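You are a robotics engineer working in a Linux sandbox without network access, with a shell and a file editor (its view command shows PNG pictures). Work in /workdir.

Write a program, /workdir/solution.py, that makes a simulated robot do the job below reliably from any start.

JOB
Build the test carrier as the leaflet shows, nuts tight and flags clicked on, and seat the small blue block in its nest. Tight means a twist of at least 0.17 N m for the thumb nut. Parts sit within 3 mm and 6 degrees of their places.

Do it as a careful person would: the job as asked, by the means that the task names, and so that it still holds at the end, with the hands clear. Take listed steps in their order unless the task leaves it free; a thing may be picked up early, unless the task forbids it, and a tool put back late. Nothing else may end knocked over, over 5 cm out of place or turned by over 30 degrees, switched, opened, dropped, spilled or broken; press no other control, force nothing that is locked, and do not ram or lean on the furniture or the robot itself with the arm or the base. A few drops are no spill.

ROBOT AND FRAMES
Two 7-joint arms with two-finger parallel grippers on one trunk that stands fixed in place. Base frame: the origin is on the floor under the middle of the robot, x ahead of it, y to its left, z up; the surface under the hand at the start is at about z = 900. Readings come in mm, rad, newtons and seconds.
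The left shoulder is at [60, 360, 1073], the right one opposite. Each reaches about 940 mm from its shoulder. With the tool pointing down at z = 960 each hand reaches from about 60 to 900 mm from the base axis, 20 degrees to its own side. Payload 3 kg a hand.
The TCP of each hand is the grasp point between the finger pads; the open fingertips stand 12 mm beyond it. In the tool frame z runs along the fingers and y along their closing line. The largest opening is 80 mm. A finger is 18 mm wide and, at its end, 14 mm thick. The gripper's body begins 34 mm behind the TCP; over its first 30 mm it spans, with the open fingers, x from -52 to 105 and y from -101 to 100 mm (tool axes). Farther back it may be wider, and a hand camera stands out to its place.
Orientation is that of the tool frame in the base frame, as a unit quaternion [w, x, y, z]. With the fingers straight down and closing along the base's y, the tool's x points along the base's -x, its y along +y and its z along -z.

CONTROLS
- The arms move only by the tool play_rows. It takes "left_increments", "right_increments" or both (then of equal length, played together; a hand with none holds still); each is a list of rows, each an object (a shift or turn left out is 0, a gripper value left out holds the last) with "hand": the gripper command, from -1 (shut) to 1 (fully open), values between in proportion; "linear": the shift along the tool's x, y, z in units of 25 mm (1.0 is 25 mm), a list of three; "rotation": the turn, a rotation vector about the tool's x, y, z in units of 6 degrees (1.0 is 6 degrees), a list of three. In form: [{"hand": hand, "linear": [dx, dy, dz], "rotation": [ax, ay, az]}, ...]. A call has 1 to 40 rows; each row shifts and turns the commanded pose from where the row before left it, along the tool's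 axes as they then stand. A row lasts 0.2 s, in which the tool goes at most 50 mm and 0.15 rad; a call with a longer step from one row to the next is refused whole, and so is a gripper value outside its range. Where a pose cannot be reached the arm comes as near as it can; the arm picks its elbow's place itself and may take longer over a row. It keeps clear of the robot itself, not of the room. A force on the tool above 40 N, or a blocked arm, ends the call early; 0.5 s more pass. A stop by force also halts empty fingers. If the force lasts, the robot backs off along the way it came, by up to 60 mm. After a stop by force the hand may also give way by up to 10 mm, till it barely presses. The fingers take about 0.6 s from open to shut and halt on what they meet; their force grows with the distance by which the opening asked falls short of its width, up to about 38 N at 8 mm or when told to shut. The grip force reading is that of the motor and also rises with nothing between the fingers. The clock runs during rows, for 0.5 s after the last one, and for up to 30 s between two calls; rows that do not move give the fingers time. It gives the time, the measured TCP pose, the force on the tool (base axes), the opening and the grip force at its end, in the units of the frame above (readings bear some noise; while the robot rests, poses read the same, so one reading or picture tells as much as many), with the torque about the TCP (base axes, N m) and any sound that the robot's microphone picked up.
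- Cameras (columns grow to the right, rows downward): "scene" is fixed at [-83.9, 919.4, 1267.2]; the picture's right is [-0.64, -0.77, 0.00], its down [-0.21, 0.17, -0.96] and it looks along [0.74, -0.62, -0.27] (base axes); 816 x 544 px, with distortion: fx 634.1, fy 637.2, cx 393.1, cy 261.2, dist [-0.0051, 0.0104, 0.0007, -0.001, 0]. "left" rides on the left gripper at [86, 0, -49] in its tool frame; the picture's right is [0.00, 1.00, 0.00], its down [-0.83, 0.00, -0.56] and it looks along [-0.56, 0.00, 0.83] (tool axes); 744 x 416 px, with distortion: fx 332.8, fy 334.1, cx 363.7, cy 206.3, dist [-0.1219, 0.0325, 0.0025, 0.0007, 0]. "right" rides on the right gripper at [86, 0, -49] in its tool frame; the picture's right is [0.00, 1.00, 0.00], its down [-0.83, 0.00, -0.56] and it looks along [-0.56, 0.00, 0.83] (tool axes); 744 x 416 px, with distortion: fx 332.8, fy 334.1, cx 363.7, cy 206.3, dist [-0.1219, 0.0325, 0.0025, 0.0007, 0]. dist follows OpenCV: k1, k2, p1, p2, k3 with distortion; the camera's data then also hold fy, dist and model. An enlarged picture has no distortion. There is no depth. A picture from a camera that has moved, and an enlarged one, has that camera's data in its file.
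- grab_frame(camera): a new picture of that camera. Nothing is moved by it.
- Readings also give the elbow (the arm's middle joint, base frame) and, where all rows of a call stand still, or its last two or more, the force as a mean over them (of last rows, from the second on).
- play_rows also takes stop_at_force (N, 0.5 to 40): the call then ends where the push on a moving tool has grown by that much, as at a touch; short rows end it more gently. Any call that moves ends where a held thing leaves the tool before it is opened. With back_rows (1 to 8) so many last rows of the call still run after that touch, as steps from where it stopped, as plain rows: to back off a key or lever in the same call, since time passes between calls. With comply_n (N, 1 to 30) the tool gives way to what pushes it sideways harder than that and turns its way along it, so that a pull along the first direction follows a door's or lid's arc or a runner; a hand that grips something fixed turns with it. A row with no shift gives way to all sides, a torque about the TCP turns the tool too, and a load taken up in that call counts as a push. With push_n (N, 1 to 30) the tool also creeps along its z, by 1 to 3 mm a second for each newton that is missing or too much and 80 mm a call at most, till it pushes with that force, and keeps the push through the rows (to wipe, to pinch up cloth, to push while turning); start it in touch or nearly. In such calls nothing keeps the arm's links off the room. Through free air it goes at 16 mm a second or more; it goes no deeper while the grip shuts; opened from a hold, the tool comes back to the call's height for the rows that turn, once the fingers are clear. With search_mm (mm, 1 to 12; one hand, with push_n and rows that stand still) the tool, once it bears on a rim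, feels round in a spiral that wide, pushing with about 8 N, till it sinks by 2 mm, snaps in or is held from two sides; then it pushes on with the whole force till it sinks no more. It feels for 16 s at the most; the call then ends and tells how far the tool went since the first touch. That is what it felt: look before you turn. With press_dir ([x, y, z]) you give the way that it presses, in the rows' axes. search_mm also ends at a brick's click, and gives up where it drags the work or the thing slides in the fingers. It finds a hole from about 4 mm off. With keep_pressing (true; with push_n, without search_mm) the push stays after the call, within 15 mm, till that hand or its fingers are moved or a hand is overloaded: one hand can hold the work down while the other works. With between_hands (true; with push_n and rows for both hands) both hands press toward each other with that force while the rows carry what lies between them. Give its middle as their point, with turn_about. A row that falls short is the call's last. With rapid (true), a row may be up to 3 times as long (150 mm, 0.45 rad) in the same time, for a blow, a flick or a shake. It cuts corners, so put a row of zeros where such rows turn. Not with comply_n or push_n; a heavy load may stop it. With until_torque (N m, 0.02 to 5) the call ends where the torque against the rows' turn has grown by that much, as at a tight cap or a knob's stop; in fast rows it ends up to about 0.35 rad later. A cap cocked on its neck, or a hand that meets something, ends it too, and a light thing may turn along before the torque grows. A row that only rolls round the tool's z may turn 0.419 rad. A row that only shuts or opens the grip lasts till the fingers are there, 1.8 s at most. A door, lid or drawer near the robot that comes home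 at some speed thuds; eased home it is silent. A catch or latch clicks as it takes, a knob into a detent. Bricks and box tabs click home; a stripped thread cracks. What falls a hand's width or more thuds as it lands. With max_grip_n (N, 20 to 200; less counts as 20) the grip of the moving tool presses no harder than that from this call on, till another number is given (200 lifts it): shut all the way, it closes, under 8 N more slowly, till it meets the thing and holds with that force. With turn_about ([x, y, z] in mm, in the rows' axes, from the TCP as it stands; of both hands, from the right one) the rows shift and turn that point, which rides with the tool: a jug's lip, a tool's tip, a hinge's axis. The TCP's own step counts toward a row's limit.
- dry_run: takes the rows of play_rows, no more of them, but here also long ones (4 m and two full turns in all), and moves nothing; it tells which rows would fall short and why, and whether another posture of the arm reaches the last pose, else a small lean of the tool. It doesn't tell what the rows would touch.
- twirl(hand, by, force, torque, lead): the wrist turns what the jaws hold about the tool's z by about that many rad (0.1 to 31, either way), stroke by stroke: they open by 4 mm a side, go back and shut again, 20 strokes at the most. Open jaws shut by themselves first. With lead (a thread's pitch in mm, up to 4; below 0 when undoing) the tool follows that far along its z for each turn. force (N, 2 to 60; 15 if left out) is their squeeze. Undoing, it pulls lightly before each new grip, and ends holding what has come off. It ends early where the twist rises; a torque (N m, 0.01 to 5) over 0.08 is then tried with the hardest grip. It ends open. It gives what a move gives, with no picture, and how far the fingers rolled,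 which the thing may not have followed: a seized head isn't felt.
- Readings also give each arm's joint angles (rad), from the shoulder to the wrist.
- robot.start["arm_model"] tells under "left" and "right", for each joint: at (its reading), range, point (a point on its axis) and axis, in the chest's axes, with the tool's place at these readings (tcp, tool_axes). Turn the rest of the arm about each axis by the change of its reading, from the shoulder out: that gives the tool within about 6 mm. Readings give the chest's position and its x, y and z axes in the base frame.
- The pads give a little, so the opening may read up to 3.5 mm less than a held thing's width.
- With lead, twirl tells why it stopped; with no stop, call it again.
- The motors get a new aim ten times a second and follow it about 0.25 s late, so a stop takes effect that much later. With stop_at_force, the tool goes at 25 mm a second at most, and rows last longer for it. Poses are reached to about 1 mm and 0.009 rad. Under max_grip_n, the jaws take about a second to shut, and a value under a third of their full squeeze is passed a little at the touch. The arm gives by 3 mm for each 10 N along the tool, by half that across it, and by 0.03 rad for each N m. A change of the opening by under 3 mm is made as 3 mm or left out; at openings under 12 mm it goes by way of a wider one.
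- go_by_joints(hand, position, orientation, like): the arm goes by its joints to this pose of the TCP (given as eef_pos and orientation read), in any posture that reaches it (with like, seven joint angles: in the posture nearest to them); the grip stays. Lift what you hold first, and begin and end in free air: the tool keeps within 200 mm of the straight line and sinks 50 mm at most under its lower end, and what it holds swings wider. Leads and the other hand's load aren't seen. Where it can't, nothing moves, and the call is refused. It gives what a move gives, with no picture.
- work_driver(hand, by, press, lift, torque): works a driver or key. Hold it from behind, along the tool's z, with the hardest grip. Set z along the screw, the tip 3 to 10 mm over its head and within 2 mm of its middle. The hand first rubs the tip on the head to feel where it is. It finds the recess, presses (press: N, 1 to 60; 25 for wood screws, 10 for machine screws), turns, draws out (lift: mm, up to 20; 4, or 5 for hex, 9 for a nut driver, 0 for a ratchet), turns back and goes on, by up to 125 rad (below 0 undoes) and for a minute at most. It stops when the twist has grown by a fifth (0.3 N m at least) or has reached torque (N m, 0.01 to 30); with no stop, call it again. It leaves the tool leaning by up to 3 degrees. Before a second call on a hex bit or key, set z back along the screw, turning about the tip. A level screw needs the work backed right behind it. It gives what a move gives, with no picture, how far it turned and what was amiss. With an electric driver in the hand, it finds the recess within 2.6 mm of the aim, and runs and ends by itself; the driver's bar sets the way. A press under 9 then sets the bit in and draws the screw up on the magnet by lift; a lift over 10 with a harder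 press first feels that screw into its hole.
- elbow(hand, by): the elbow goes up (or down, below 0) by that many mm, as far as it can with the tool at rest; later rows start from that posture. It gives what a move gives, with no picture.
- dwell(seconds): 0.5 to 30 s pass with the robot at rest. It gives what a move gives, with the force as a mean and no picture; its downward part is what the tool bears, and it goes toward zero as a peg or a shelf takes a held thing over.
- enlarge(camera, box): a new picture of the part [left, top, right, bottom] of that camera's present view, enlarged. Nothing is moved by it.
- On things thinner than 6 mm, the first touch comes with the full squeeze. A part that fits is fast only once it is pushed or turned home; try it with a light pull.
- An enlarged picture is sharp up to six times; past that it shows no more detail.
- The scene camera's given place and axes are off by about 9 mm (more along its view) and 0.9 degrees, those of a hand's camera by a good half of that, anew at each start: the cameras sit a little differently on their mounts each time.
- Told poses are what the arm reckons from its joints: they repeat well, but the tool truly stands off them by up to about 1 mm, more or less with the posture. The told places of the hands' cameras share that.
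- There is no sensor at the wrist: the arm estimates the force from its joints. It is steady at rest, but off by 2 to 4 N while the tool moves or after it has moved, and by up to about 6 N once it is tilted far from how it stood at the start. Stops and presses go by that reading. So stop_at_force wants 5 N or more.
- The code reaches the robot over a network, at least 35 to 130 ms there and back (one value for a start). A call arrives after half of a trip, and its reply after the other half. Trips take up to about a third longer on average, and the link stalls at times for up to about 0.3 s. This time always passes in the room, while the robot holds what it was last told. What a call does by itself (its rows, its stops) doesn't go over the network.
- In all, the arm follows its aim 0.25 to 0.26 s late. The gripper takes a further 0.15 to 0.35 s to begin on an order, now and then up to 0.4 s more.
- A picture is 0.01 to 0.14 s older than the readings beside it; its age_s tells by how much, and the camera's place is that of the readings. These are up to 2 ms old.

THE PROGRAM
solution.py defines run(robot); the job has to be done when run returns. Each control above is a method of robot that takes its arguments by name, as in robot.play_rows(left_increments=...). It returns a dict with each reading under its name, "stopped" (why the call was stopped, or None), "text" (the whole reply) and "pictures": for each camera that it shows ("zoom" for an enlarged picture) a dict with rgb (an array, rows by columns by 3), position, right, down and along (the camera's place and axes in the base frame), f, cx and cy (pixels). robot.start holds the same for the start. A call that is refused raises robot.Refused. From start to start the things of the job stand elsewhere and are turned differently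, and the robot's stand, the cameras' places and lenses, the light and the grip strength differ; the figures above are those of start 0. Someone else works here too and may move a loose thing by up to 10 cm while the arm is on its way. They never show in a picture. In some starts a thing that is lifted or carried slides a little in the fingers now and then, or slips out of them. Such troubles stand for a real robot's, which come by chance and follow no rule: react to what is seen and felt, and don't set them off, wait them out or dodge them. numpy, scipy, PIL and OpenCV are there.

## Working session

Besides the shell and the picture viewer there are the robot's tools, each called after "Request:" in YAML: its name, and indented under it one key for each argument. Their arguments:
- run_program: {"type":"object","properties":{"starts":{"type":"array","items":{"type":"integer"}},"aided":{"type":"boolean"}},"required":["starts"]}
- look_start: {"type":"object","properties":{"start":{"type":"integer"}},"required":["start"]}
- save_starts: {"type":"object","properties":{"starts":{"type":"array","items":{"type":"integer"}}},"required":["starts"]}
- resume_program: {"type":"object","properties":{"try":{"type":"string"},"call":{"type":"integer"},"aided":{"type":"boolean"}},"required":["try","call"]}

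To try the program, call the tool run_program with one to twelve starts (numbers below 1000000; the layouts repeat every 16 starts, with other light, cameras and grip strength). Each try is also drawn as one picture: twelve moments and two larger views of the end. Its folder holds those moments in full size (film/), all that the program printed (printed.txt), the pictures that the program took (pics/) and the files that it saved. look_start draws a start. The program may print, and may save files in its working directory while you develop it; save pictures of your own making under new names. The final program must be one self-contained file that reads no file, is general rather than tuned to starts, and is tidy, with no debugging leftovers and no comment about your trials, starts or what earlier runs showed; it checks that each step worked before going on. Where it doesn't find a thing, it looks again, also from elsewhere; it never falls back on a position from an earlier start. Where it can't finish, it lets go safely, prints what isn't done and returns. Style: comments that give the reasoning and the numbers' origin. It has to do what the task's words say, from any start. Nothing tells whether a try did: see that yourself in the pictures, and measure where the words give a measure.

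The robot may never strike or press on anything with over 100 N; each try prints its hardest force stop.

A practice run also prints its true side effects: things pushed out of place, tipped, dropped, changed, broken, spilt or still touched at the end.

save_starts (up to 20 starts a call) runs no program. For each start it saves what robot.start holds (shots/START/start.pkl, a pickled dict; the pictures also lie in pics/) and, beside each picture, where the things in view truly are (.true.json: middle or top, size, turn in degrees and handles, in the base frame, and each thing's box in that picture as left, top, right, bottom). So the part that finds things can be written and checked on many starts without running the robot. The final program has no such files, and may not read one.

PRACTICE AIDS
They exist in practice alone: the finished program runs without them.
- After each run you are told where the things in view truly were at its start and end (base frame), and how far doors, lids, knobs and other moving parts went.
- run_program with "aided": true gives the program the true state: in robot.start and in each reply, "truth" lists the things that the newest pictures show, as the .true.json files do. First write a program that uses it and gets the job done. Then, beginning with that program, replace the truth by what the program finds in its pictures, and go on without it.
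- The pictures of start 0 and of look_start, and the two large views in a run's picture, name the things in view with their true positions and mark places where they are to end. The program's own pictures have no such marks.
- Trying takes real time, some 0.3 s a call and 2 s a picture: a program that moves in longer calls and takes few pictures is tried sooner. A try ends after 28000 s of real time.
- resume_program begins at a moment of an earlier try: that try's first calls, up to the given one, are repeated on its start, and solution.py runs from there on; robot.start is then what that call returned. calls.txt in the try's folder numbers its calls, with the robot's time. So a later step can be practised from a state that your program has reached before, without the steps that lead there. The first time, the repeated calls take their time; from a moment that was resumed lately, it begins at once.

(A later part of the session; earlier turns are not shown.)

```bash
cd /workdir; cat src/50_plan.py
```

```text
# ------------------------------------------------------------------------------------ planning

CARRY = COUNTER + 100      # a carried part's underside: over the bar's cups and the carrier's nuts
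OVER_ALL = COUNTER + 340   # a hand this high clears the leaflet and the bottles
GRASP_PLAY, RELEASE_PLAY = 15, 9   # the fingers open this much wider than the part
AMPLE = 7.0                # room that leaves nothing to wish for
RELAY = 40.0               # the cost of setting a part down to grasp it anew
FLAT_VIEW = -12            # with the tool tilted lower, a part and its seat are seen ever flatter
# How far the tool can tilt close to the counter, till the camera or the plug would touch it.
TILT_RANGES = (-32, 55), (-24, 50), (-16, 45)


class Grip(NamedTuple):
    """How a part is held: the pads close on its width at height over its underside, with the
    line that lies depth beyond the TCP, at one of the offsets along the part's x. At a pinch
    they may grip spare mm higher, and askew by skew degrees, which turns the part as they close."""
    width: float
    height: float
    depth: float
    spare: float
    offsets: tuple = (0,)
    skew: float = 8


# Parts are held as deep as the fingertips may go when the part is home, so that they can slide a
# little without falling. The puck is held by its nest, off the middle so that the fingers miss its pins.
GRIPS = {
    BRACKET: Grip(28, 2.5, 5.5, 4.5, (0, 22, -22, 44, -44), 12),
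    SPACER: Grip(18, 10.5, 6, 5),
    PUCK: Grip(54.6, 17.5, 5.5, 4, (17, -17)),
    WASHER: Grip(18, 1.5, 5, 4),
    NUT: Grip(25, 20.5, 5.5, 4),
    FLAG: Grip(15, 18.5, 5, 6),
    BLOCK: Grip(45, 39.5, 5, 4, (0, 13, -13), 28),
}


class Seat(NamedTuple):
    """Where a part goes: a pose on its base. It meets its stud, pin or nest at mouth mm over that
    pose, and may be let go at any of the heights in slides, to slide the rest of the way."""
    shape: Shape
    base: Thing
    local: np.ndarray
    mouth: float
    slides: tuple = (0,)

    @property
    def pose(self):
        return self.base.pose @ self.local

    def claim(self, part):
        """Takes a part that has been found in this seat as being there. Only a nut can be lower."""
        off = inverse(self.pose) @ part.pose
        yaw = heading(off[:, 0])
        skew = wrap(yaw, self.shape.period) if self.shape.period else 0
        if part.is_upright() and np.hypot(*off[:2, 3]) < 3 and off[2, 3] < 2.5 and abs(skew) < 6:
            sunk = min(0.0, off[2, 3]) * (self.shape is NUT)
            part.put(self.pose @ shift(z=sunk) @ turn('z', yaw - skew), self.base)


def tilt_of(held):
    """How far the tool has to tilt for a part that it holds at this pose to stand upright."""
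    return heading((-held[2, 2], held[0, 2]))


def effort(arm, tool):
    """What speaks against a pose: a nearly straight arm feels badly, and a long roll takes time."""
    roll = abs(arm.numbers(tool)[3] - arm.numbers(arm.pose)[3])
    return 0.2 * max(0.0, arm.stretch(tool) - 675) + 0.01 * roll


def squeeze(room):
    """What speaks against a pose with so little room."""
    return 2.5 * max(0.0, AMPLE - room) + 10 * max(0.0, -room)


def cheapest(options, *further_costs):
    """Of options (cost, choice), the choice whose cost plus further costs is least, with that sum.
    The further costs are dear to work out, so choices that cannot win are passed over."""
    best, least = None, np.inf
    for total, choice in sorted(options, key=lambda option: option[0]):
        for further_cost in further_costs:
            if total < least:
                total += further_cost(choice)
        if total < least:
            best, least = choice, total
    return best, least


def plan_placing(arm, held, seat, cloud):
    """For a part that sits in the hand at pose held: by how much to turn it about its seat's axis
    and how far over the seat to let go (None if there is no way), and what that costs."""
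    aiming = 0.6 * max(0.0, FLAT_VIEW - tilt_of(held)) ** 2 if seat.mouth else 0.0
    if aiming > 2 * RELAY:
        return None, np.inf
    width, rise = GRIPS[seat.shape].width, CARRY - seat.pose[2, 3]
    tools = {yaw: seat.pose @ turn('z', yaw) @ inverse(held) for yaw in range(0, 360, seat.shape.period or 15)}

    def tightness(choice):
        way = [raised(tools[choice[0]], z) for z in (choice[1], (choice[1] + rise) / 2, rise)]
        room = arm.room(way, width + RELEASE_PLAY, cloud)
        if room > SCANT:
            room = min(room, arm.room(way[:1], width - 1, cloud))
        return squeeze(room) if room > SCANT else np.inf

    costs = {yaw: aiming + effort(arm, raised(tool, rise)) for yaw, tool in tools.items()}
    return cheapest([(costs[yaw] + 0.4 * (slide - seat.slides[0]), (yaw, slide))
                     for yaw in tools for slide in seat.slides], tightness)


def is_alike_all_round(part):
    return not part.shape.period and abs(part.pose[2, 2]) > 0.9


class Grasp:
    """A way to take a part. Its bends say how it departs from the plain grasp from straight above:
    offset along the part, skew, tilt about the closing line, lean across it, a shallower hold,
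    a wider opening, and a step aside on the way up, as from under the leaflet."""
    COSTS = np.array([0.25, 0.8, 0.35, 1.2, 1.5, 0.3, 0.3])   # for each mm or degree of a bend
    STRIDES = np.array([8, 6, 8, 5, 2, 4, 25])                # telling changes of the bends

    def __init__(self, arm, part, yaw, bends):
        grip = GRIPS[part.shape]
        most = np.array([max(4, *grip.offsets), grip.skew, 60, 14, grip.spare, 80 - GRASP_PLAY - grip.width, 60])
        least = np.array([*-most[:4], 0, -8, -most[6]])
        self.arm, self.part, self.yaw, self.bends = arm, part, yaw, np.clip(bends, least, most)
        offset, skew, tilt, lean, shallow, wider, self.aside = self.bends
        self.opening = grip.width + GRASP_PLAY + wider
        line = part.pose @ turn('z', yaw) @ shift(offset, 0, grip.height + shallow)
        line = line @ turn('y', heading(line[2, 2::-2]))   # from above, also if the part lies on its side
        tool = line @ turn('z', skew) @ turn('y', tilt) @ turn('x', lean) @ DOWN @ shift(z=-grip.depth)
        # A thin part that lies on the counter itself is taken with the very tips.
        tips = min(pad.lowest(tool) for pad in fingers(round(self.opening)).solids)
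        self.tool = raised(tool, np.clip(COUNTER + 1.2 - tips, 0, max(0.0, FINGERTIP - grip.depth - shallow)))
        self.needs_tips = part.points()[:, 2].max() < COUNTER + 7
        # The way up: first straight, till the fingertips are clear of the part's place.
        step = self.aside * unit(self.tool[:2, 1])
        rise = max(60, CARRY - min(solid.lowest(part.pose) for solid in part.shape.solids))
        stops = [(0, 0), (0, 16)] + [(0.5, 26), (1, 36)] * bool(self.aside)
        self.lifts = [shift(*(share * step), z) for share, z in stops + [(1, 55), (1, rise)]]
        self.way = [lift @ self.tool for lift in self.lifts]
        self.price = np.abs(self.bends) @ self.COSTS + effort(arm, self.way[-1])
        if is_alike_all_round(part):   # then a skew is only another yaw
            self.price -= abs(skew) * self.COSTS[1]
        self.room, self.cost = -np.inf, np.inf

    def weigh(self, everything, others, hopeless=-15.0):
        """Works out the room and the cost among all things, and all others than the part."""
        self.room = self.arm.room(self.way, self.opening, everything, hopeless)
        if self.room >= hopeless:
            self.room = min(self.room, self.arm.room(self.way[:1], GRIPS[self.part.shape].width, others, hopeless))
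            for lift in self.lifts[2:4] if self.aside else ():
                self.room = min(self.room, others.gap(self.part.shape.solids, lift @ self.part.pose) - 3)
        self.cost = self.price + squeeze(self.room)
        return self

    def improved(self, clouds, tries, chance):
        """The best grasp that so many small changes at random lead to."""
        best = self
        for _ in range(tries):
            change = chance.normal(size=7) * self.STRIDES * (chance.random(7) < 0.4) * chance.uniform(0.1, 1)
            bends = np.where(chance.random(7) < 0.1, 0, best.bends + change)   # some bends prove needless
            other, hopeless = Grasp(self.arm, self.part, self.yaw, bends), min(best.room, AMPLE) - 4
            if other.price < best.cost and other.weigh(*clouds, hopeless).cost < best.cost and other.room >= hopeless:
                best = other
        return best


def clouds_for(part, things):
    return Cloud(things, part.pose), Cloud([thing for thing in things if thing is not part], part.pose)


def plan_grasp(arms, part, seat, things, failed=(), thorough=True):
    """The best grasp of a part (None if there is no room for any), and its cost. If it may be, it
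    is one that takes the part straight to its seat, or else one that can set it down upright.
    Grasps like those that have failed are shunned."""
    grip, clouds, onward_costs = GRIPS[part.shape], clouds_for(part, things), {}
    at_seat = seat and Cloud([thing for thing in things if thing is not part], seat.pose)

    def onward(grasp):
        if grasp.room <= SCANT:
            return np.inf
        kind = grasp.arm, grasp.yaw * (not is_alike_all_round(part)), *grasp.bends[:5].round()
        if kind not in onward_costs:
            held = inverse(grasp.tool) @ part.pose
            relay = RELAY + 2 * abs(tilt_of(held) - np.clip(tilt_of(held), *TILT_RANGES[0]))
            direct = plan_placing(grasp.arm, held, seat, at_seat)[1] if seat and part.pose[2, 2] > 0.7 else np.inf
            onward_costs[kind] = min(direct, relay)
        return onward_costs[kind]

    def handicap(grasp):   # changing arms takes time
        alike = [other.arm is grasp.arm and np.abs(other.tool - grasp.tool)[:3, :3].max() < 0.4 for other in failed]
        return 4 * (grasp.arm is not arms[0]) + 20 * sum(alike)

    def seeds(lean, wider):
        yaws = range(0, 360, 15 if is_alike_all_round(part) else part.shape.period or 180)
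        return [Grasp(arm, part, yaw, (offset, 0, tilt, lean, shallow, wider, 0))
                for arm, yaw, offset, shallow in itertools.product(arms, yaws, grip.offsets, (0, grip.spare - 1))
                for tilt in (0, 12, -12, 24, -24, 36, 45, 55)]

    pool = seeds(0, 0)
    best, cost = cheapest([(grasp.price + handicap(grasp), grasp) for grasp in pool],
                          lambda grasp: squeeze(grasp.weigh(*clouds).room), onward)
    if thorough and not (best and best.room > AMPLE - 2):
        # Where it is tight, many grasps are bent a little, and the more promising ones further.
        if not best:
            pool += [grasp.weigh(*clouds) for lean in (-10, 10) for grasp in seeds(lean, -7)]
        chance = np.random.default_rng(0)
        for count, tries in ((24, 20), (10, 40), (5, 80), (3, 150)):
            pool = sorted(pool, key=lambda grasp: grasp.cost + handicap(grasp))[:count]
            pool = [grasp.improved(clouds, tries, chance) for grasp in pool]
        best, cost = cheapest([(grasp.cost + handicap(grasp), grasp) for grasp in pool + [best] if grasp], onward)
    return best, cost


def ways_to_stand(part):
    """The ways to set down a part that is in a hand: by how many degrees it falls short of
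    standing upright, and the pose in the tool frame of the level spot under it and the fingers."""
    needed = tilt_of(part.local)
    for tilt in {np.clip(needed, *limits) for limits in TILT_RANGES}:
        tool = turn('y', tilt) @ DOWN
        points = apply(tool @ part.local, part.shape.points)
        foot = points[:, 2].min()
        drop = max(0.0, foot + 3 - min(pad.lowest(tool) for pad in fingers(0).solids))
        under = part.local if tilt == needed else inverse(tool) @ shift(*points[:, :2].mean(0), foot)
        yield abs(needed - tilt), under @ shift(z=-drop)


def plan_staging(arms, part, seat, others, bare_spots):
    """Where and how to set down a part that is in a hand, so that it can be grasped well from
    there: the tool's pose, and by how many degrees the part then falls short of standing upright."""
    arm, shape, cloud = part.on, part.shape, Cloud(others)
    gaps = KDTree(cloud.points[:2].T).query(bare_spots[:, :2])[0] - shape.radius
    ways, options = list(ways_to_stand(part)), []
    for number, ((x, y, bare), gap) in enumerate(zip(bare_spots, gaps)):
        spot = shift(x, y, COUNTER) @ turn('z', 37 * number)   # each spot is tried with another turn
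        if bare > shape.radius + 10 and gap > 12:
            cost = 0.3 * max(0, 70 - gap) + 0.2 * max(0, 50 - bare) + 0.02 * apart(spot, part.pose)
            options += [(cost + 2 * short, spot, short, held) for short, held in ways]

    def feasible():
        for cost, spot, short, held in sorted(options, key=lambda option: option[0]):
            placing, more = plan_placing(arm, held, Seat(shape, Thing(None, spot), np.eye(4), 0), cloud)
            if placing:
                yield cost + more, (spot, spot @ turn('z', placing[0]) @ inverse(held), short)

    def regrasp(choice):
        there = Thing(shape, choice[0])
        return min(plan_grasp(arms, there, seat, others + [there], thorough=False)[1], 10 * RELAY)

    best, _ = cheapest(itertools.islice(feasible(), 25), regrasp)
    if not best:
        raise Trouble(f'there is no room to set the {shape.name} down')
    return best[1:]


def routes(arm, start, goal):
    """Ways between two poses, the shortest first: straight, higher up, or by a place nearer the
    robot, where the hand does its turning."""
    first, last = arm.numbers(start), arm.numbers(goal)
    ways = [[goal]]
    for z in (max(first[2], last[2]), CARRY + 90, OVER_ALL):
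        up, over = raised(start, z - first[2]), raised(goal, z - last[2])
        ways.append([up, over, goal])
        for x, y in itertools.product((600, 480, 360), (-150, 0, 150, 300)):
            turning = [arm.pose_of(np.r_[x, y * arm.outward, z, ends[3:]]) for ends in (first, last)]
            ways += [turning + [goal], turning + [over, goal], [up] + turning + [goal]]
    return sorted(ways, key=lambda way: sum(np.linalg.norm((b - a)[:3, 3]) for a, b in zip([start] + way, way)))


def plan_route(arm, goal, things):
    """Poses that lead to the goal clear of everything, or None if there is no way. Out of a
    corner, the hand first goes back the way it came."""
    cloud = Cloud([thing for thing in things if thing.on is not arm])
    loads = [thing for thing in things if thing.on is arm]
    opening = arm.opening if loads else 80

    def room(tool):
        gaps = [cloud.gap(load.shape.solids, tool @ load.local) for load in loads]
        return min([arm.room([tool], opening, cloud, -np.inf)] + gaps)

    # Near its ends a route cannot have much more room than they have.
    ends = [(end[:3, 3], room(end) - 2) for end in (arm.pose, goal)]

    def is_clear(way, wanted):
        return all(room(pose) >= min(wanted, *(least + 0.05 * np.linalg.norm(pose[:3, 3] - place) for place, least in ends))
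                   for a, b in itertools.pairwise(way) for pose in arm.between(a, b, 15, 8))

    for retreat, wanted in itertools.product(([arm.pose], [arm.pose] + arm.way_back), (12, 4)):
        if is_clear(retreat, wanted):
            for route in routes(arm, retreat[-1], goal):
                if is_clear(retreat[-1:] + route, wanted):
                    return retreat[1:] + route
    return None


def plan_look(arm, point, height, things, avoid=()):
    """A tool pose at this height from which the camera looks at the point, as steeply as may be
    and not from the side of any of the poses to avoid; None if there is none."""
    options = []
    for yaw, tilt in itertools.product(range(0, 360, 15), (20, 10, 0, -10, -20)):
        tool = shift(z=height) @ turn('z', yaw) @ turn('y', tilt) @ DOWN
        eye = tool @ arm.camera.local
        spot = eye[:3, 3] + eye[:3, 2] * (point[2] - eye[2, 3]) / eye[2, 2]
        tool = shift(*(point - spot)) @ tool
        if all(tool[:3, 1] @ other[:3, 1] < 0.5 for other in avoid):
            options.append((0.2 * (20 - tilt) + effort(arm, tool), tool))
    cloud = Cloud(things)
    return cheapest(options, lambda tool: 0.0 if arm.room([tool], 80, cloud) > 12 else np.inf)[0]
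```

```bash
cd /workdir; cat src/60_bench.py
```

```text
# ----------------------------------------------------------------------- keeping track of things

# What is looked for after the jig and the leaflet: shape, how many, and on what height it stands.
# Large things come first, so that their details are not taken for small parts.
OBSTACLES = ((CUP, 3), (MEASURE, 1))
PARTS = (BRACKET, 1, REST), (PUCK, 1, 0), (BLOCK, 1, 0), (NUT, 2, 0), (FLAG, 2, 0), (LOADED_RAIL, 1, 0), (SPACER, 2, 0)
WORK_AREA = (300, 1050), (-450, 550)
LOOKOUTS = ((450, 260, OVER_ALL, 12), (450, 100, OVER_ALL, 12), (620, 100, OVER_ALL - 20, 6),
            (620, 260, OVER_ALL - 20, 6))   # x, y to the arm's own side, z and tilt
# A thing matches with 0.7 to 1 if its pose is right, with about 0.5 if it is there but a little
# different, and with up to 0.3 if it is not there at all.
GOOD_MATCH, PRESENT = 0.62, 0.42


def around(pose, reach):
    return [(middle - reach, middle + reach) for middle in pose[:2, 3]]


class Bench:
    """What is known of the things on the counter, and the looking that keeps it up to date."""

    def __init__(self, robot):
        readings = dict(robot.start)
        self.arms = [Arm(robot, side, readings) for side in ('left', 'right')]   # the one at work first
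        self.seen, self.lost, self.jig, self.bare_spots = [], [], None, None

    @property
    def things(self):
        """The things whose places are known."""
        return [thing for thing in self.seen if not any(lost in thing.carriers() for lost in self.lost)]

    def others(self, part):
        return [thing for thing in self.things if thing is not part]

    def all(self, shape):
        return [thing for thing in self.seen if thing.shape is shape]

    def lose(self, thing):
        """Notes that a thing is not where it was thought to be."""
        thing.put(thing.pose)
        self.lost.append(thing)

    def load(self, arm):
        """The part in this hand, if any. If the fingers have shut on nothing, it is lost."""
        for part in self.things:
            if part.on is arm and arm.opening < 1.5:
                self.lose(part)
            if part.on is arm:
                return part
        return None

    def go(self, arm, goal, opening=80):
        """Takes a hand to the goal by a clear way. An empty one opens meanwhile."""
        opening = None if self.load(arm) else opening
        route = plan_route(arm, goal, self.things)
        if not route:
            raise Trouble(f'the {arm.side} hand has no clear way to {goal[:3, 3].round()}')
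        arm.way_back = [arm.pose, *route][::-1]
        arm.glide(*route, opening=opening)

    def travel(self, arm, goal, opening=80):
        """The same, after the other hand has made room."""
        if arm is not self.arms[0]:
            self.go(self.arms[0], self.arms[0].waiting)
            self.arms.reverse()
        self.go(arm, goal, opening)

    def look_at(self, place, heights, arms, earlier=()):
        """A view of a place from another side than the earlier views, or None if none can be had."""
        for height, arm in itertools.product(heights, arms):
            tool = plan_look(arm, place[:3, 3], height, self.things, [view.tool for view in earlier])
            if tool is not None and plan_route(arm, tool, self.things):
                self.travel(arm, tool)
                return arm.look()
        return None

    def look_round(self, place, height=CARRY + 110):
        """Up to three views of a place from different sides; from high up till the leaflet is found."""
        views, heights = [], (height, OVER_ALL) if self.all(LEAFLET) else (OVER_ALL,)
        while len(views) < 3 and (view := self.look_at(place, heights, list(self.arms), views)):
            views.append(view)
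        return views

    def overview(self, arm):
        views = []
        for x, y, z, tilt in LOOKOUTS:
            self.travel(arm, shift(x, 10 + y * arm.outward, z) @ turn('y', tilt) @ DOWN)
            views.append(arm.look())
        find_fingers(views)
        return views

    def calibrate(self, views):
        """Fits the cameras' mounts so that all these views agree on the jig and on the fingers."""
        freedom = {view.camera: (3, 3, 3, 0.6, 0.6, 0.6) for view in views}
        freedom[self.jig] = (5, 5, 0.5, 0, 0, 3)
        return fit([(view, thing) for view in views for thing in (self.jig, view.fingers)], freedom, (4, 2.5, 1.5, 1))

    def recheck(self, views, place):
        """Brings the loose things round a place up to date. Gives those that the views do not show."""
        missing = []
        for thing in self.things:
            if thing.on is None and apart(thing.pose, place) < 130 + thing.shape.radius:
                before = thing.pose
                if settle(thing, views, self.things) < PRESENT:
                    thing.put(before)
                    missing.append(thing)
        return missing

    def refind(self, overhead, place):
        """Follows the things round a place that have been shifted too. One that does not show
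        anywhere is taken to be covered."""
        missing = self.recheck(overhead.views, place)
        for thing in list(missing):
            if thing.shape in (JIG, LEAFLET) or any(apart(other.pose, thing.pose) < 10 for other in self.others(thing)):
                continue
            levels = {COUNTER, round(thing.points()[:, 2].min())}
            near = [other for other in self.others(thing) if other not in missing or other.shape is thing.shape]
            for again in overhead.find(thing.shape, 1, near, thing.shape.stances(levels)):
                if apart(again.pose, thing.pose) < 110:
                    thing.put(again.pose)
                    missing.remove(thing)

    def search(self, shape, near, **how):
        """Looks for one more thing of this shape from several sides: round a place, there again
        from lower down, and then all over the counter."""
        grid = [shift(x, y) for x in (480, 720) for y in (-280, -40, 200, 440)]
        grid.sort(key=lambda place: apart(place, near))
        for place, height in [(near, 110), (near, 40)] + [(place, 110) for place in grid]:
            for _ in range(2):   # what shows far off the middle has to show again from close by
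                place = shift(*place[:2, 3], COUNTER)
                if not (views := self.look_round(place, CARRY + height)):
                    break
                overhead = Overhead(views, *around(place, 110 + height + shape.radius), self.all(LEAFLET))
                self.refind(overhead, place)
                if not (found := overhead.find(shape, 1, self.things, **how)):
                    break
                if apart(found[0].pose, place) < 70:
                    return found[0]
                place = found[0].pose
        raise Gone(f'the {shape.name} is nowhere to be seen')

    def gather(self, overhead, shape, count, **how):
        """Finds so many things of a shape: in the overhead picture, or else by looking again."""
        self.seen += overhead.find(shape, count, self.things, **how)
        while len(self.all(shape)) < count:
            self.seen.append(self.search(shape, shift(600, 100), **how))
        return self.all(shape)

    def survey(self):
        """Finds all things, and with the jig's pattern the true places of the hands' cameras."""
        left, right = self.arms
        for arm in self.arms:
            arm.move(raised(arm.pose, max(0.0, OVER_ALL - arm.pose[2, 3])))
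        self.go(right, right.waiting)
        views = self.overview(left)
        self.jig, = self.gather(Overhead(views, *WORK_AREA, []), JIG, 1, least=0.9)
        self.calibrate(views)
        views += self.overview(right)
        self.calibrate(views)
        overhead = Overhead(views, (300, 1000), (-100, 900), [])
        stand, = self.gather(overhead, LEAFLET, 1, yaws=np.arange(-110, -69, 1.5), least=0.9)   # it faces the robot
        self.seen.append(Thing(BOTTLES, turn('z', -heading(stand.pose[:, 0])), stand))
        for arm in right, left:   # only a close view tells a camera's turn from its shift
            view = self.look_at(raised(self.jig.pose, DECK), (CARRY + 20, CARRY + 70), [arm])
            if view:
                self.calibrate([view])
        settle(stand, views, [], 8.0)
        overhead = Overhead(views, *WORK_AREA, [stand])
        for shape, count in OBSTACLES:
            self.seen += overhead.find(shape, count, self.things)
        for shape, count, height in PARTS:
            first = self.gather(overhead, shape, count, stances=[shift(z=COUNTER + height)])[0]
            if shape is BRACKET:
                self.seen.append(Thing(REST_BAR, raised(first.pose, -REST)))
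            if shape is LOADED_RAIL:
                first.shape = RAIL
                self.seen += [Thing(WASHER, first.pose @ shift(s * ON_RAIL, 0, REST)) for s in SIDES]
        self.bare_spots = overhead.bare_spots([thing for thing in self.things if thing.shape in GRIPS])

    def relocate(self, part, heights=()):
        """Finds a part that has been moved or has fallen. It may rest in any of its stances, on the
        counter, on something near or at one of these heights, or it may lean on something."""
        levels = {COUNTER, *heights}
        for thing in self.things:
            can_bear = thing.on or thing.shape in (JIG, REST_BAR, RAIL, PUCK)
            if can_bear and apart(thing.pose, part.pose) < 110 + thing.shape.radius:
                levels |= {thing.pose[2, 3] + solid.bounds[1][2, 0] for solid in thing.shape.solids}
        stances = part.shape.stances({round(level) for level in levels})
        part.put(self.search(part.shape, part.pose, stances=stances, may_lean=True).pose)
        self.lost.remove(part)

    def relocate_jig(self):
        """Finds the jig after it has been moved, by the uppermost large thing of the carrier."""
        marker = max(self.jig_marks(), key=lambda thing: thing.pose[2, 3])
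        found = self.search(marker.shape, marker.pose, stances=[shift(z=marker.pose[2, 3])], least=0.9)
        if found.pose[:3, 0] @ marker.pose[:3, 0] < 0:
            found.put(found.pose @ turn('z', 180))
        self.jig.put(found.pose @ inverse(marker.pose) @ self.jig.pose)
        self.lost.remove(self.jig)

    def jig_marks(self):
        return [self.jig] + [thing for thing in self.seen if thing.on is self.jig and thing.shape in (BRACKET, PUCK)]

    def find_jig(self, views, doubtful=None):
        """Measures where the jig stands, by its belt and by the large parts on it, but for a
        doubtful one. Says whether it is still about where it was."""
        marks = [thing for thing in self.jig_marks() if thing is not doubtful]
        before = [thing.local for thing in marks]
        self.jig.put(raised(self.jig.pose, COUNTER - self.jig.pose[2, 3]))
        freedom = {thing: (0.3, 0.3, 0.2, 0, 0, 0.4) for thing in marks} | {self.jig: (3, 3, 0.6, 0, 0, 2)}
        if fit(list(itertools.product(views, marks)), freedom, (3, 2, 1), self.things) >= GOOD_MATCH:
            return True
        for thing, local in zip(marks, before):
            thing.local = local
        return False

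    def check_jig(self, view):
        if not self.find_jig([view]):
            self.lose(self.jig)
            raise Trouble('the jig is not where it was')

    def find_hold(self, view, part, guesses=()):
        """Measures how a part sits in the fingers and gives the match. It may sit as it did, or as
        one of the guesses says, or it may have slid down or swung between the pads. The less
        likely a way is, the better it has to match."""
        arm = part.on
        pinch = arm.pose @ shift(z=GRIPS[part.shape].depth)

        def attempt(start, doubt):
            hold = Thing(None, shift(*pinch[:3, 3]) @ turn('z', heading(pinch[:, 1]) - 90))
            part.put(start, hold)
            match = fit([(view, part)], {hold: (0.6, 0.25, 1.2, 4, 2, 1.5)}, (2.5, 1.5, 1, 0.6))
            part.put(part.pose, arm)
            # Seen edge-on, all of a flat part's edges would fall on any one line in the picture.
            is_edge_on = part.shape.height < 6 and abs(tilt_of(part.local) + CAMERA_ELEVATION) < 6
            return match - doubt - is_edge_on, match, part.pose

        def best(*results):
            return max(results, key=lambda result: result[0])

        result = best(attempt(part.pose, 0), *(attempt(arm.pose @ held, 0.02) for held in guesses))
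        start, stride = result[2], min(10, 200 / part.shape.radius)   # degrees that move its ends by 3.5 mm
        for slide, swing in itertools.product(range(0, 13, 3), range(-4, 5)):
            if result[0] < 1 - (doubt := 0.06 + 0.03 * abs(swing)):
                swung = pinch @ turn('y', swing * stride) @ inverse(pinch) @ start
                result = best(result, attempt(raised(swung, -slide), doubt))
        part.put(result[2], arm)
        return result[1]

    def check_hold(self, view, part, guesses=()):
        if not self.load(part.on):
            raise Slip(f'the {part.shape.name} has slipped out')
        if self.find_hold(view, part, guesses) < GOOD_MATCH:
            raise Trouble(f'the {part.shape.name} cannot be made out between the fingers')
```

```bash
cd /workdir; cat src/70_job.py
```

```text
# ------------------------------------------------------------------------------------- the job

TRIES = 12                            # for each step; setting a fallen part upright uses up a few
THREAD_PITCH, THREAD_TURNS = 1.0, 6   # from the start of the thread till the nut is on its washer
TORQUES = 0.25, 0.25, 0.22, 0.2       # N m: more than the 0.17 asked for, and less if the pads slip
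LEDGE = 53.5                          # parts catch at this height on a stud, where its thread ends
FLAG_PUSHES = 22, 30                  # N: push fits go home under 24 N at the most


def seats_on(jig, puck):
    """The leaflet's steps. Each part's height follows from those of the parts under it."""
    def on_studs(shape, xs, z, slides):
        return [Seat(shape, jig, shift(x, 0, z), STUD_TOP - z, slides) for x in xs]

    studs = (STUD, -STUD)
    return (on_studs(BRACKET, [0], DECK, (7, 10, 14, 18, 24))
            + on_studs(SPACER, studs, DECK + 5, (1, 5, 10, 15, 20))
            + on_studs(PUCK, [0], DECK + 21, (0.5, 4))
            + on_studs(WASHER, studs, DECK + 29, (9, 11, 13))
            + on_studs(NUT, studs, DECK + 32 + THREAD_PITCH * THREAD_TURNS, (-1,))
            + [Seat(FLAG, puck, shift(0, y, 9.5), 10.5, (1.5,)) for y in studs]
            + [Seat(BLOCK, puck, shift(z=8), 16, (0.5, 3))])


class Job(Bench):
    """The handling of the parts."""

    def __init__(self, robot):
        super().__init__(robot)
        self.fastened = set()

    # Going in and out

    def descend(self, arm, way, part):
        """Goes down through these poses, ready to stop at a touch."""
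        if arm.move(*way, speed=25, stop_at=10)['stopped']:
            raise Trouble(f'the hand met something on its way to the {part.shape.name}')

    def withdraw(self, arm, way):
        """Lifts the hand through those poses of a way that lie above it. A part that sticks is let go."""
        def rest_of_way():
            return [pose for pose in way[:-1] if pose[2, 3] > arm.pose[2, 3] + 1] + way[-1:]

        if part := self.load(arm):
            with contextlib.suppress(Slip):
                if not arm.move(*rest_of_way(), speed=25, stop_at=15)['stopped']:
                    return
            self.lose(part)
        if arm.is_squeezing:
            arm.grip(arm.opening + RELEASE_PLAY)
        arm.move(*rest_of_way(), speed=80)

    def rise(self, arm, top):
        """Lifts the hand straight up to the height of the pose top."""
        self.withdraw(arm, [raised(arm.aim, top[2, 3] - arm.aim[2, 3])])

    def release(self, part, pose, base=None):
        arm = part.on
        if not self.load(arm):
            raise Slip(f'the {part.shape.name} has slipped out')
        arm.grip(GRIPS[part.shape].width + RELEASE_PLAY)
        part.put(pose, base)

    # Taking a part

    def choose_grasp(self, part, seat, failed):
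        """Plans a grasp. If another loose part leaves too little room, that one is set aside first."""
        grasp, _ = plan_grasp(self.arms, part, seat, self.things, failed)
        if seat and (not grasp or grasp.room < 0):
            for other in self.others(part):
                if other.shape in GRIPS and other.on is None and apart(other.pose, part.pose) < 130:
                    freed, _ = plan_grasp(self.arms, part, seat, self.others(other), failed)
                    if freed and freed.room > 2:
                        self.pick(other, None, failed)
                        self.set_aside(other)
                        return self.choose_grasp(part, seat, failed)
        if not grasp:
            raise Trouble(f'there is no room to grasp the {part.shape.name}')
        return grasp

    def correct(self, grasp):
        """The grasp for where its part and the neighbours are seen now."""
        arm, part = grasp.arm, grasp.part
        if part in self.recheck([arm.look()], part.pose):
            self.lose(part)
            raise Trouble(f'the {part.shape.name} is not where it was')
        clouds = clouds_for(part, self.things)
        exact = Grasp(arm, part, grasp.yaw, grasp.bends).weigh(*clouds)
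        if exact.room < min(grasp.room, AMPLE) - 2:
            exact = exact.improved(clouds, 150, np.random.default_rng(0))
        if exact.room <= SCANT:
            raise Trouble(f'there is less room at the {part.shape.name} than it seemed')
        return exact

    def close_on(self, grasp):
        """Shuts the fingers on the part. Gives the poses in the tool frame at which it may sit then."""
        arm, part, grip = grasp.arm, grasp.part, GRIPS[grasp.part.shape]
        if grasp.needs_tips:   # the counter's height is felt better than it is known
            arm.move(raised(arm.aim, -5), speed=4, stop_at=5)
            arm.move(raised(arm.aim, 0.5))
        held = inverse(arm.pose) @ part.pose
        arm.grip(0)
        # The pads give by up to 3.5 mm; a part that has not turned square yet reads wider.
        if not -3.5 < arm.opening - grip.width < 2 + 0.5 * np.abs(grasp.bends[[1, 3]]).sum():
            closed = arm.opening
            arm.grip(grasp.opening)
            self.lose(part)
            raise Trouble(f'the fingers closed to {closed:.1f} mm on the {part.shape.name}')
        # Closing draws the part to the middle between the fingers, and may turn it square to them.
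        line = apply(held @ turn('z', grasp.yaw), (grasp.bends[0], 0, grip.height))
        holds = [shift(y=-line[1]) @ held]
        for skew, lean in ((0.5, 0.5), (0, 0), (0, 1)):
            square = Grasp(arm, part, grasp.yaw, grasp.bends * (1, skew, 1, lean, 1, 1, 1))
            holds.append(inverse(square.tool) @ part.pose)
        part.local, part.on = holds.pop(), arm
        return holds

    def pick(self, part, seat, failed):
        """Takes a loose part, lifts it and measures how it sits in the fingers."""
        grasp = self.choose_grasp(part, seat, failed)
        arm = grasp.arm
        self.travel(arm, grasp.way[-1], grasp.opening)
        grasp = self.correct(grasp)
        arm.move(grasp.way[-1], opening=grasp.opening)
        failed.append(grasp)   # till it has proved good
        try:
            self.descend(arm, grasp.way[-2:0:-1], part)
            before = part.pose
            if settle(part, [arm.look()], self.things, 2.5) < PRESENT or apart(before, part.pose) > 3:
                self.lose(part)
                raise Trouble(f'the {part.shape.name} has moved')
            grasp = Grasp(arm, part, grasp.yaw, grasp.bends)
            arm.glide(grasp.way[1])
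            self.descend(arm, grasp.way[:1], part)
            holds = self.close_on(grasp)
            failed.pop()
        finally:
            self.withdraw(arm, grasp.way)
        if part.on is not arm:
            raise Trouble(f'the {part.shape.name} has not come along')
        self.check_hold(arm.look(), part, holds)

    def set_aside(self, part, seat=None):
        """Sets the part in the hand down on bare counter, as upright as the hand can."""
        arm = part.on
        tool, short = plan_staging(self.arms, part, seat, self.others(part), self.bare_spots)
        top = raised(tool, CARRY - COUNTER)
        self.travel(arm, top)
        try:
            if not arm.move(raised(tool, 6), speed=25, stop_at=8)['stopped']:
                arm.move(raised(tool, -3.5), speed=6, stop_at=5)
            pose = tool @ part.local
            self.release(part, raised(pose, COUNTER - apply(pose, part.shape.points)[:, 2].min()))
            if short:   # it tips onto its foot or onto its side
                self.lose(part)
        finally:
            self.rise(arm, top)

    # Putting a part on

    def ease_past(self, part, goal):
        """Rocks a part down from the present height by 5 mm, to the pose goal. It sways about its
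        place with three unlike periods, so that its holes often cross the studs' middles, and
        bears on what holds it up with 5 N at most. Says whether it has followed."""
        arm, rows = part.on, 22
        height, phase = arm.aim[2, 3] - (goal @ inverse(part.local))[2, 3], 0
        for lower in (height / 2, 0):
            for size in (2, 2, 2.6, 2.6):
                poses = []
                for k in range(1, rows + 1):
                    x, y, yaw = size * min(1, k / 2, (rows - k) / 2) * np.sin((phase + k) * np.array([1.1, 0.83, 0.61]))
                    sway = shift(x, y, np.interp(k, (0, 14), (height, lower))) @ turn('z', 0.6 * yaw)
                    poses.append(goal @ sway @ inverse(part.local))
                arm.follow(poses)
                height, phase = lower, phase + rows
                if arm.pose[2, 3] - arm.aim[2, 3] < 1:
                    break
            else:
                return False
        return True

    def thread_on(self, part, seat, home):
        """Lowers a part past the places where it can catch; says whether it got past them all."""
        arm, has_two_holes = part.on, part.shape in (BRACKET, PUCK)

        def tool(height):
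            return raised(home, height) @ inverse(part.local)

        arm.move(tool(CARRY - home[2, 3]), tool(seat.mouth + 5), speed=50)
        arm.glide(tool(seat.mouth + 2.5))
        ledge = self.jig.pose[2, 3] + LEDGE - home[2, 3]
        for catch in (seat.mouth, ledge) if part.shape in (BRACKET, SPACER, PUCK) else (seat.mouth,):
            # Other parts mostly slip over the chamfer of their stud, pin or nest by themselves.
            is_easy = catch == seat.mouth and not has_two_holes
            if not is_easy or arm.move(tool(catch - 4), speed=8, stop_at=6)['stopped']:
                if arm.move(tool(catch + 1), speed=20, stop_at=12)['stopped']:
                    return False
                if not self.ease_past(part, raised(home, catch - 4)):
                    return False
            if part.shape.period:   # with one end caught, a wide part swings in the fingers and is hardly felt
                arm.move(tool(catch - 6), speed=10)
                before = part.points()
                self.check_hold(arm.look(), part)
                if np.max(part.points()[:, 2] - before[:, 2]) > 3.5:
                    return False
        return True

    def place(self, part, seat):
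        """Takes the part in the hand to its seat, lowers it by feel and lets go. If it cannot go
        there the way it is held, it is set down to be grasped anew."""
        arm, cloud = part.on, Cloud(self.others(part), seat.pose)
        placing, cost = plan_placing(arm, part.local, seat, cloud)
        if cost > 1.5 * RELAY or abs(tilt_of(part.local)) > 60:
            return self.set_aside(part, seat)
        yaw, slide = placing
        top = raised(seat.pose @ turn('z', yaw), CARRY - seat.pose[2, 3]) @ inverse(part.local)
        self.travel(arm, top)
        view = arm.look()
        self.check_jig(view)
        self.check_hold(view, part)
        home = seat.pose @ turn('z', yaw)
        tool = raised(home, slide) @ inverse(part.local)
        if arm.room([tool], GRIPS[part.shape].width + RELEASE_PLAY, Cloud(self.others(part), home)) < SCANT - 2:
            raise Trouble(f'the {part.shape.name} has slid so far that the hand has no room')
        try:
            if not self.thread_on(part, seat, home):
                raise Trouble(f'the {part.shape.name} does not go on')
            arm.move(raised(arm.aim, home[2, 3] + slide - part.pose[2, 3]), speed=15, stop_at=10)
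            self.release(part, home, seat.base)
        finally:
            self.rise(arm, top)

    def is_seated(self, part, views):
        """Whether these views show a part in its seat and all the way down."""
        home = part.local
        match = fit([(view, part) for view in views], {part: (0.6, 0.6, 3, 1, 1, 1)}, (3, 2, 1), self.things)
        high, part.local = (part.local - home)[2, 3], home
        return match >= GOOD_MATCH and high < 2

    def inspect(self, part, seat):
        """Checks a part that has been put on: in a picture from where the hand is, and if that
        leaves a doubt, from several sides."""
        views = [self.arms[0].look()]
        if self.find_jig(views, part) and self.is_seated(part, views):
            return
        views = self.look_round(part.pose)
        is_jig_there = self.find_jig(views, part)
        if not (is_jig_there and self.is_seated(part, views)):
            self.lose(part)
            if not is_jig_there:
                self.lose(self.jig)
            self.find_lost(seat)
            if part.on is None:
                raise Trouble(f'the {part.shape.name} is not in its place')

    # Making parts fast

    def free_rolls(self, part, height, opening):
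        """The arm that can turn farthest with its TCP so high over a part's underside, pointing
        straight down, and the highest and lowest roll that it has room for."""
        cloud, choices = Cloud(self.others(part), part.pose), []
        for arm in self.arms:
            rolls = np.linspace(arm.most_roll - 6, 6 - arm.most_roll, 31)
            rooms = [arm.room([self.over(arm, part, height, roll)], opening, cloud) for roll in rolls]
            for is_free, group in itertools.groupby(zip(rolls, rooms), key=lambda entry: entry[1] > 0):
                span = [roll for roll, _ in group]
                if is_free:   # changing arms takes time
                    choices.append((span[0] - span[-1] + 30 * (arm is self.arms[0]), arm, span[0], span[-1]))
        if not choices:
            raise Trouble(f'there is no room over the {part.shape.name}')
        return max(choices, key=lambda choice: choice[0])[1:]

    @staticmethod
    def over(arm, part, height, roll):
        return arm.pose_of(np.r_[raised(part.pose, height)[:3, 3], roll, 0, 0])

    def tighten(self, nut, seat):
        """Runs a nut down its thread in long light strokes and has the wrist tighten it."""
        grip = GRIPS[NUT]
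        height, opening = NUT.height + 1, grip.width + 8   # the fingertips end over the nest's rim
        arm, first, last = self.free_rolls(nut, height + self.turns_made(nut, seat) - THREAD_TURNS, opening)
        top = self.over(arm, nut, height + CARRY - nut.pose[2, 3], first)
        self.travel(arm, top, opening)
        self.check_jig(arm.look())
        try:
            self.descend(arm, [self.over(arm, nut, height, first)], nut)
            # The last quarter turn is left to the wrist, which feels the nut come home.
            while (stroke := min(first - last, (THREAD_TURNS - 0.25 - self.turns_made(nut, seat)) * 360)) > 50:
                arm.glide(self.over(arm, nut, height, first))
                arm.grip(grip.width - 4.5)   # about 20 N
                arm.roll(stroke, THREAD_PITCH)
                nut.local = raised(nut.local, -THREAD_PITCH * stroke / 360)
                arm.grip(opening)
                arm.roll(-stroke)
            arm.move(self.over(arm, nut, height, min(first, (first + last) / 2 + 60)))
            for torque in TORQUES:
                reply = arm.call('twirl', hand=arm.side, by=12, force=15, torque=torque, lead=THREAD_PITCH)
                if 'rose to the torque' in (reply['stopped'] or ''):
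                    break
            else:
                raise Trouble('the nut has not come tight')
            nut.local = raised(nut.local, (self.turns_made(nut, seat) - THREAD_TURNS) * THREAD_PITCH)
        finally:
            self.rise(arm, top)

    @staticmethod
    def turns_made(nut, seat):
        return (seat.pose - nut.pose)[2, 3] / THREAD_PITCH

    def click_on(self, flag):
        """Presses on a flag with the shut fingertips till it is heard to snap."""
        height = FLAG.height + FINGERTIP
        arm, first, last = self.free_rolls(flag, height, 2)
        pressing = self.over(arm, flag, height, np.clip(arm.numbers(arm.pose)[3], last, first))
        self.travel(arm, raised(pressing, 45), 2)
        self.check_jig(arm.look())
        pressing[:3, 3] = raised(flag.pose, height)[:3, 3]
        arm.has_heard_snap = False
        try:
            self.descend(arm, [raised(pressing, 6)], flag)
            for push in FLAG_PUSHES:
                if not arm.has_heard_snap:   # the arm gives by less than 0.8 mm for each newton
                    arm.glide(raised(pressing, 4))
                    arm.move(raised(pressing, -0.8 * push), speed=4, stop_at=push)
        finally:
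            self.rise(arm, raised(pressing, 45))
        if not arm.has_heard_snap:
            flag.put(flag.pose)
            raise Trouble('the flag has not clicked')

    # The steps

    def find_lost(self, seat):
        """Finds what is lost. A part may well have fallen into its seat, or have caught on the way."""
        if self.jig in self.lost:
            self.relocate_jig()
        while self.lost:
            part = self.lost[0]
            is_due = part.shape is seat.shape
            self.relocate(part, (seat.pose[2, 3], COUNTER + LEDGE) if is_due else ())
            if is_due:
                seat.claim(part)

    def mount(self, seat):
        """Does one of the leaflet's steps, or checks it again, and makes good what goes wrong."""
        failed, setbacks = [], 0
        for _ in range(TRIES):
            try:
                load = self.load(self.arms[0])
                self.find_lost(seat)
                part = self.part_for(seat)
                if load and (load is not part or setbacks > 1):
                    self.set_aside(load)
                    continue
                if part.on is None:
                    self.pick(part, seat, failed)
                if part.on in self.arms:
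                    self.place(part, seat)
                if part.on is seat.base:
                    self.inspect(part, seat)
                    if part.shape in (NUT, FLAG) and part not in self.fastened:
                        self.tighten(part, seat) if part.shape is NUT else self.click_on(part)
                        self.fastened.add(part)
                        self.inspect(part, seat)
                    return
            except Gone:
                raise
            except Trouble as trouble:
                print(f'Setback: {trouble}.')
                setbacks = setbacks + 1 if self.load(self.arms[0]) else 0
        raise Trouble(f'the {seat.shape.name} could not be put in its place')

    def part_for(self, seat):
        """The part that is in this seat or on its way there, else the nearest loose one."""
        parts = [part for part in self.all(seat.shape) if part.on is not seat.base or apart(part.pose, seat.pose) < 5]
        return min(parts, key=lambda part: (part.on is None, apart(part.pose, seat.pose)))

    def stand_clear(self):
        """Sets down what is in the hand and takes it away from the work."""
        arm = self.arms[0]
        if part := self.load(arm):
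            self.set_aside(part)
        self.go(arm, arm.waiting)


def run(robot):
    job, steps = Job(robot), None
    try:
        job.survey()
        puck, = job.all(PUCK)
        seats = seats_on(job.jig, puck)
        steps = list(seats)
        while steps:
            job.mount(steps[0])
            steps.pop(0)
        # A last look at all that shows from above.
        job.look_at(raised(puck.pose, 25), (CARRY + 90, OVER_ALL), list(job.arms))
        steps = [seat for seat in seats if seat.shape in (NUT, FLAG, BLOCK)]
        while steps:
            job.mount(steps[0])
            steps.pop(0)
        print('The carrier is built, its nuts are tight, its flags clicked on, and the block is in its nest.')
    except Trouble as trouble:
        undone = 'all steps' if steps is None else ', '.join(seat.shape.name for seat in steps)
        print(f'Stopped: {trouble}. Not done: {undone}.')
    try:
        job.stand_clear()
    except Trouble as trouble:
        print(f'The hand is not clear of the work: {trouble}.')
```

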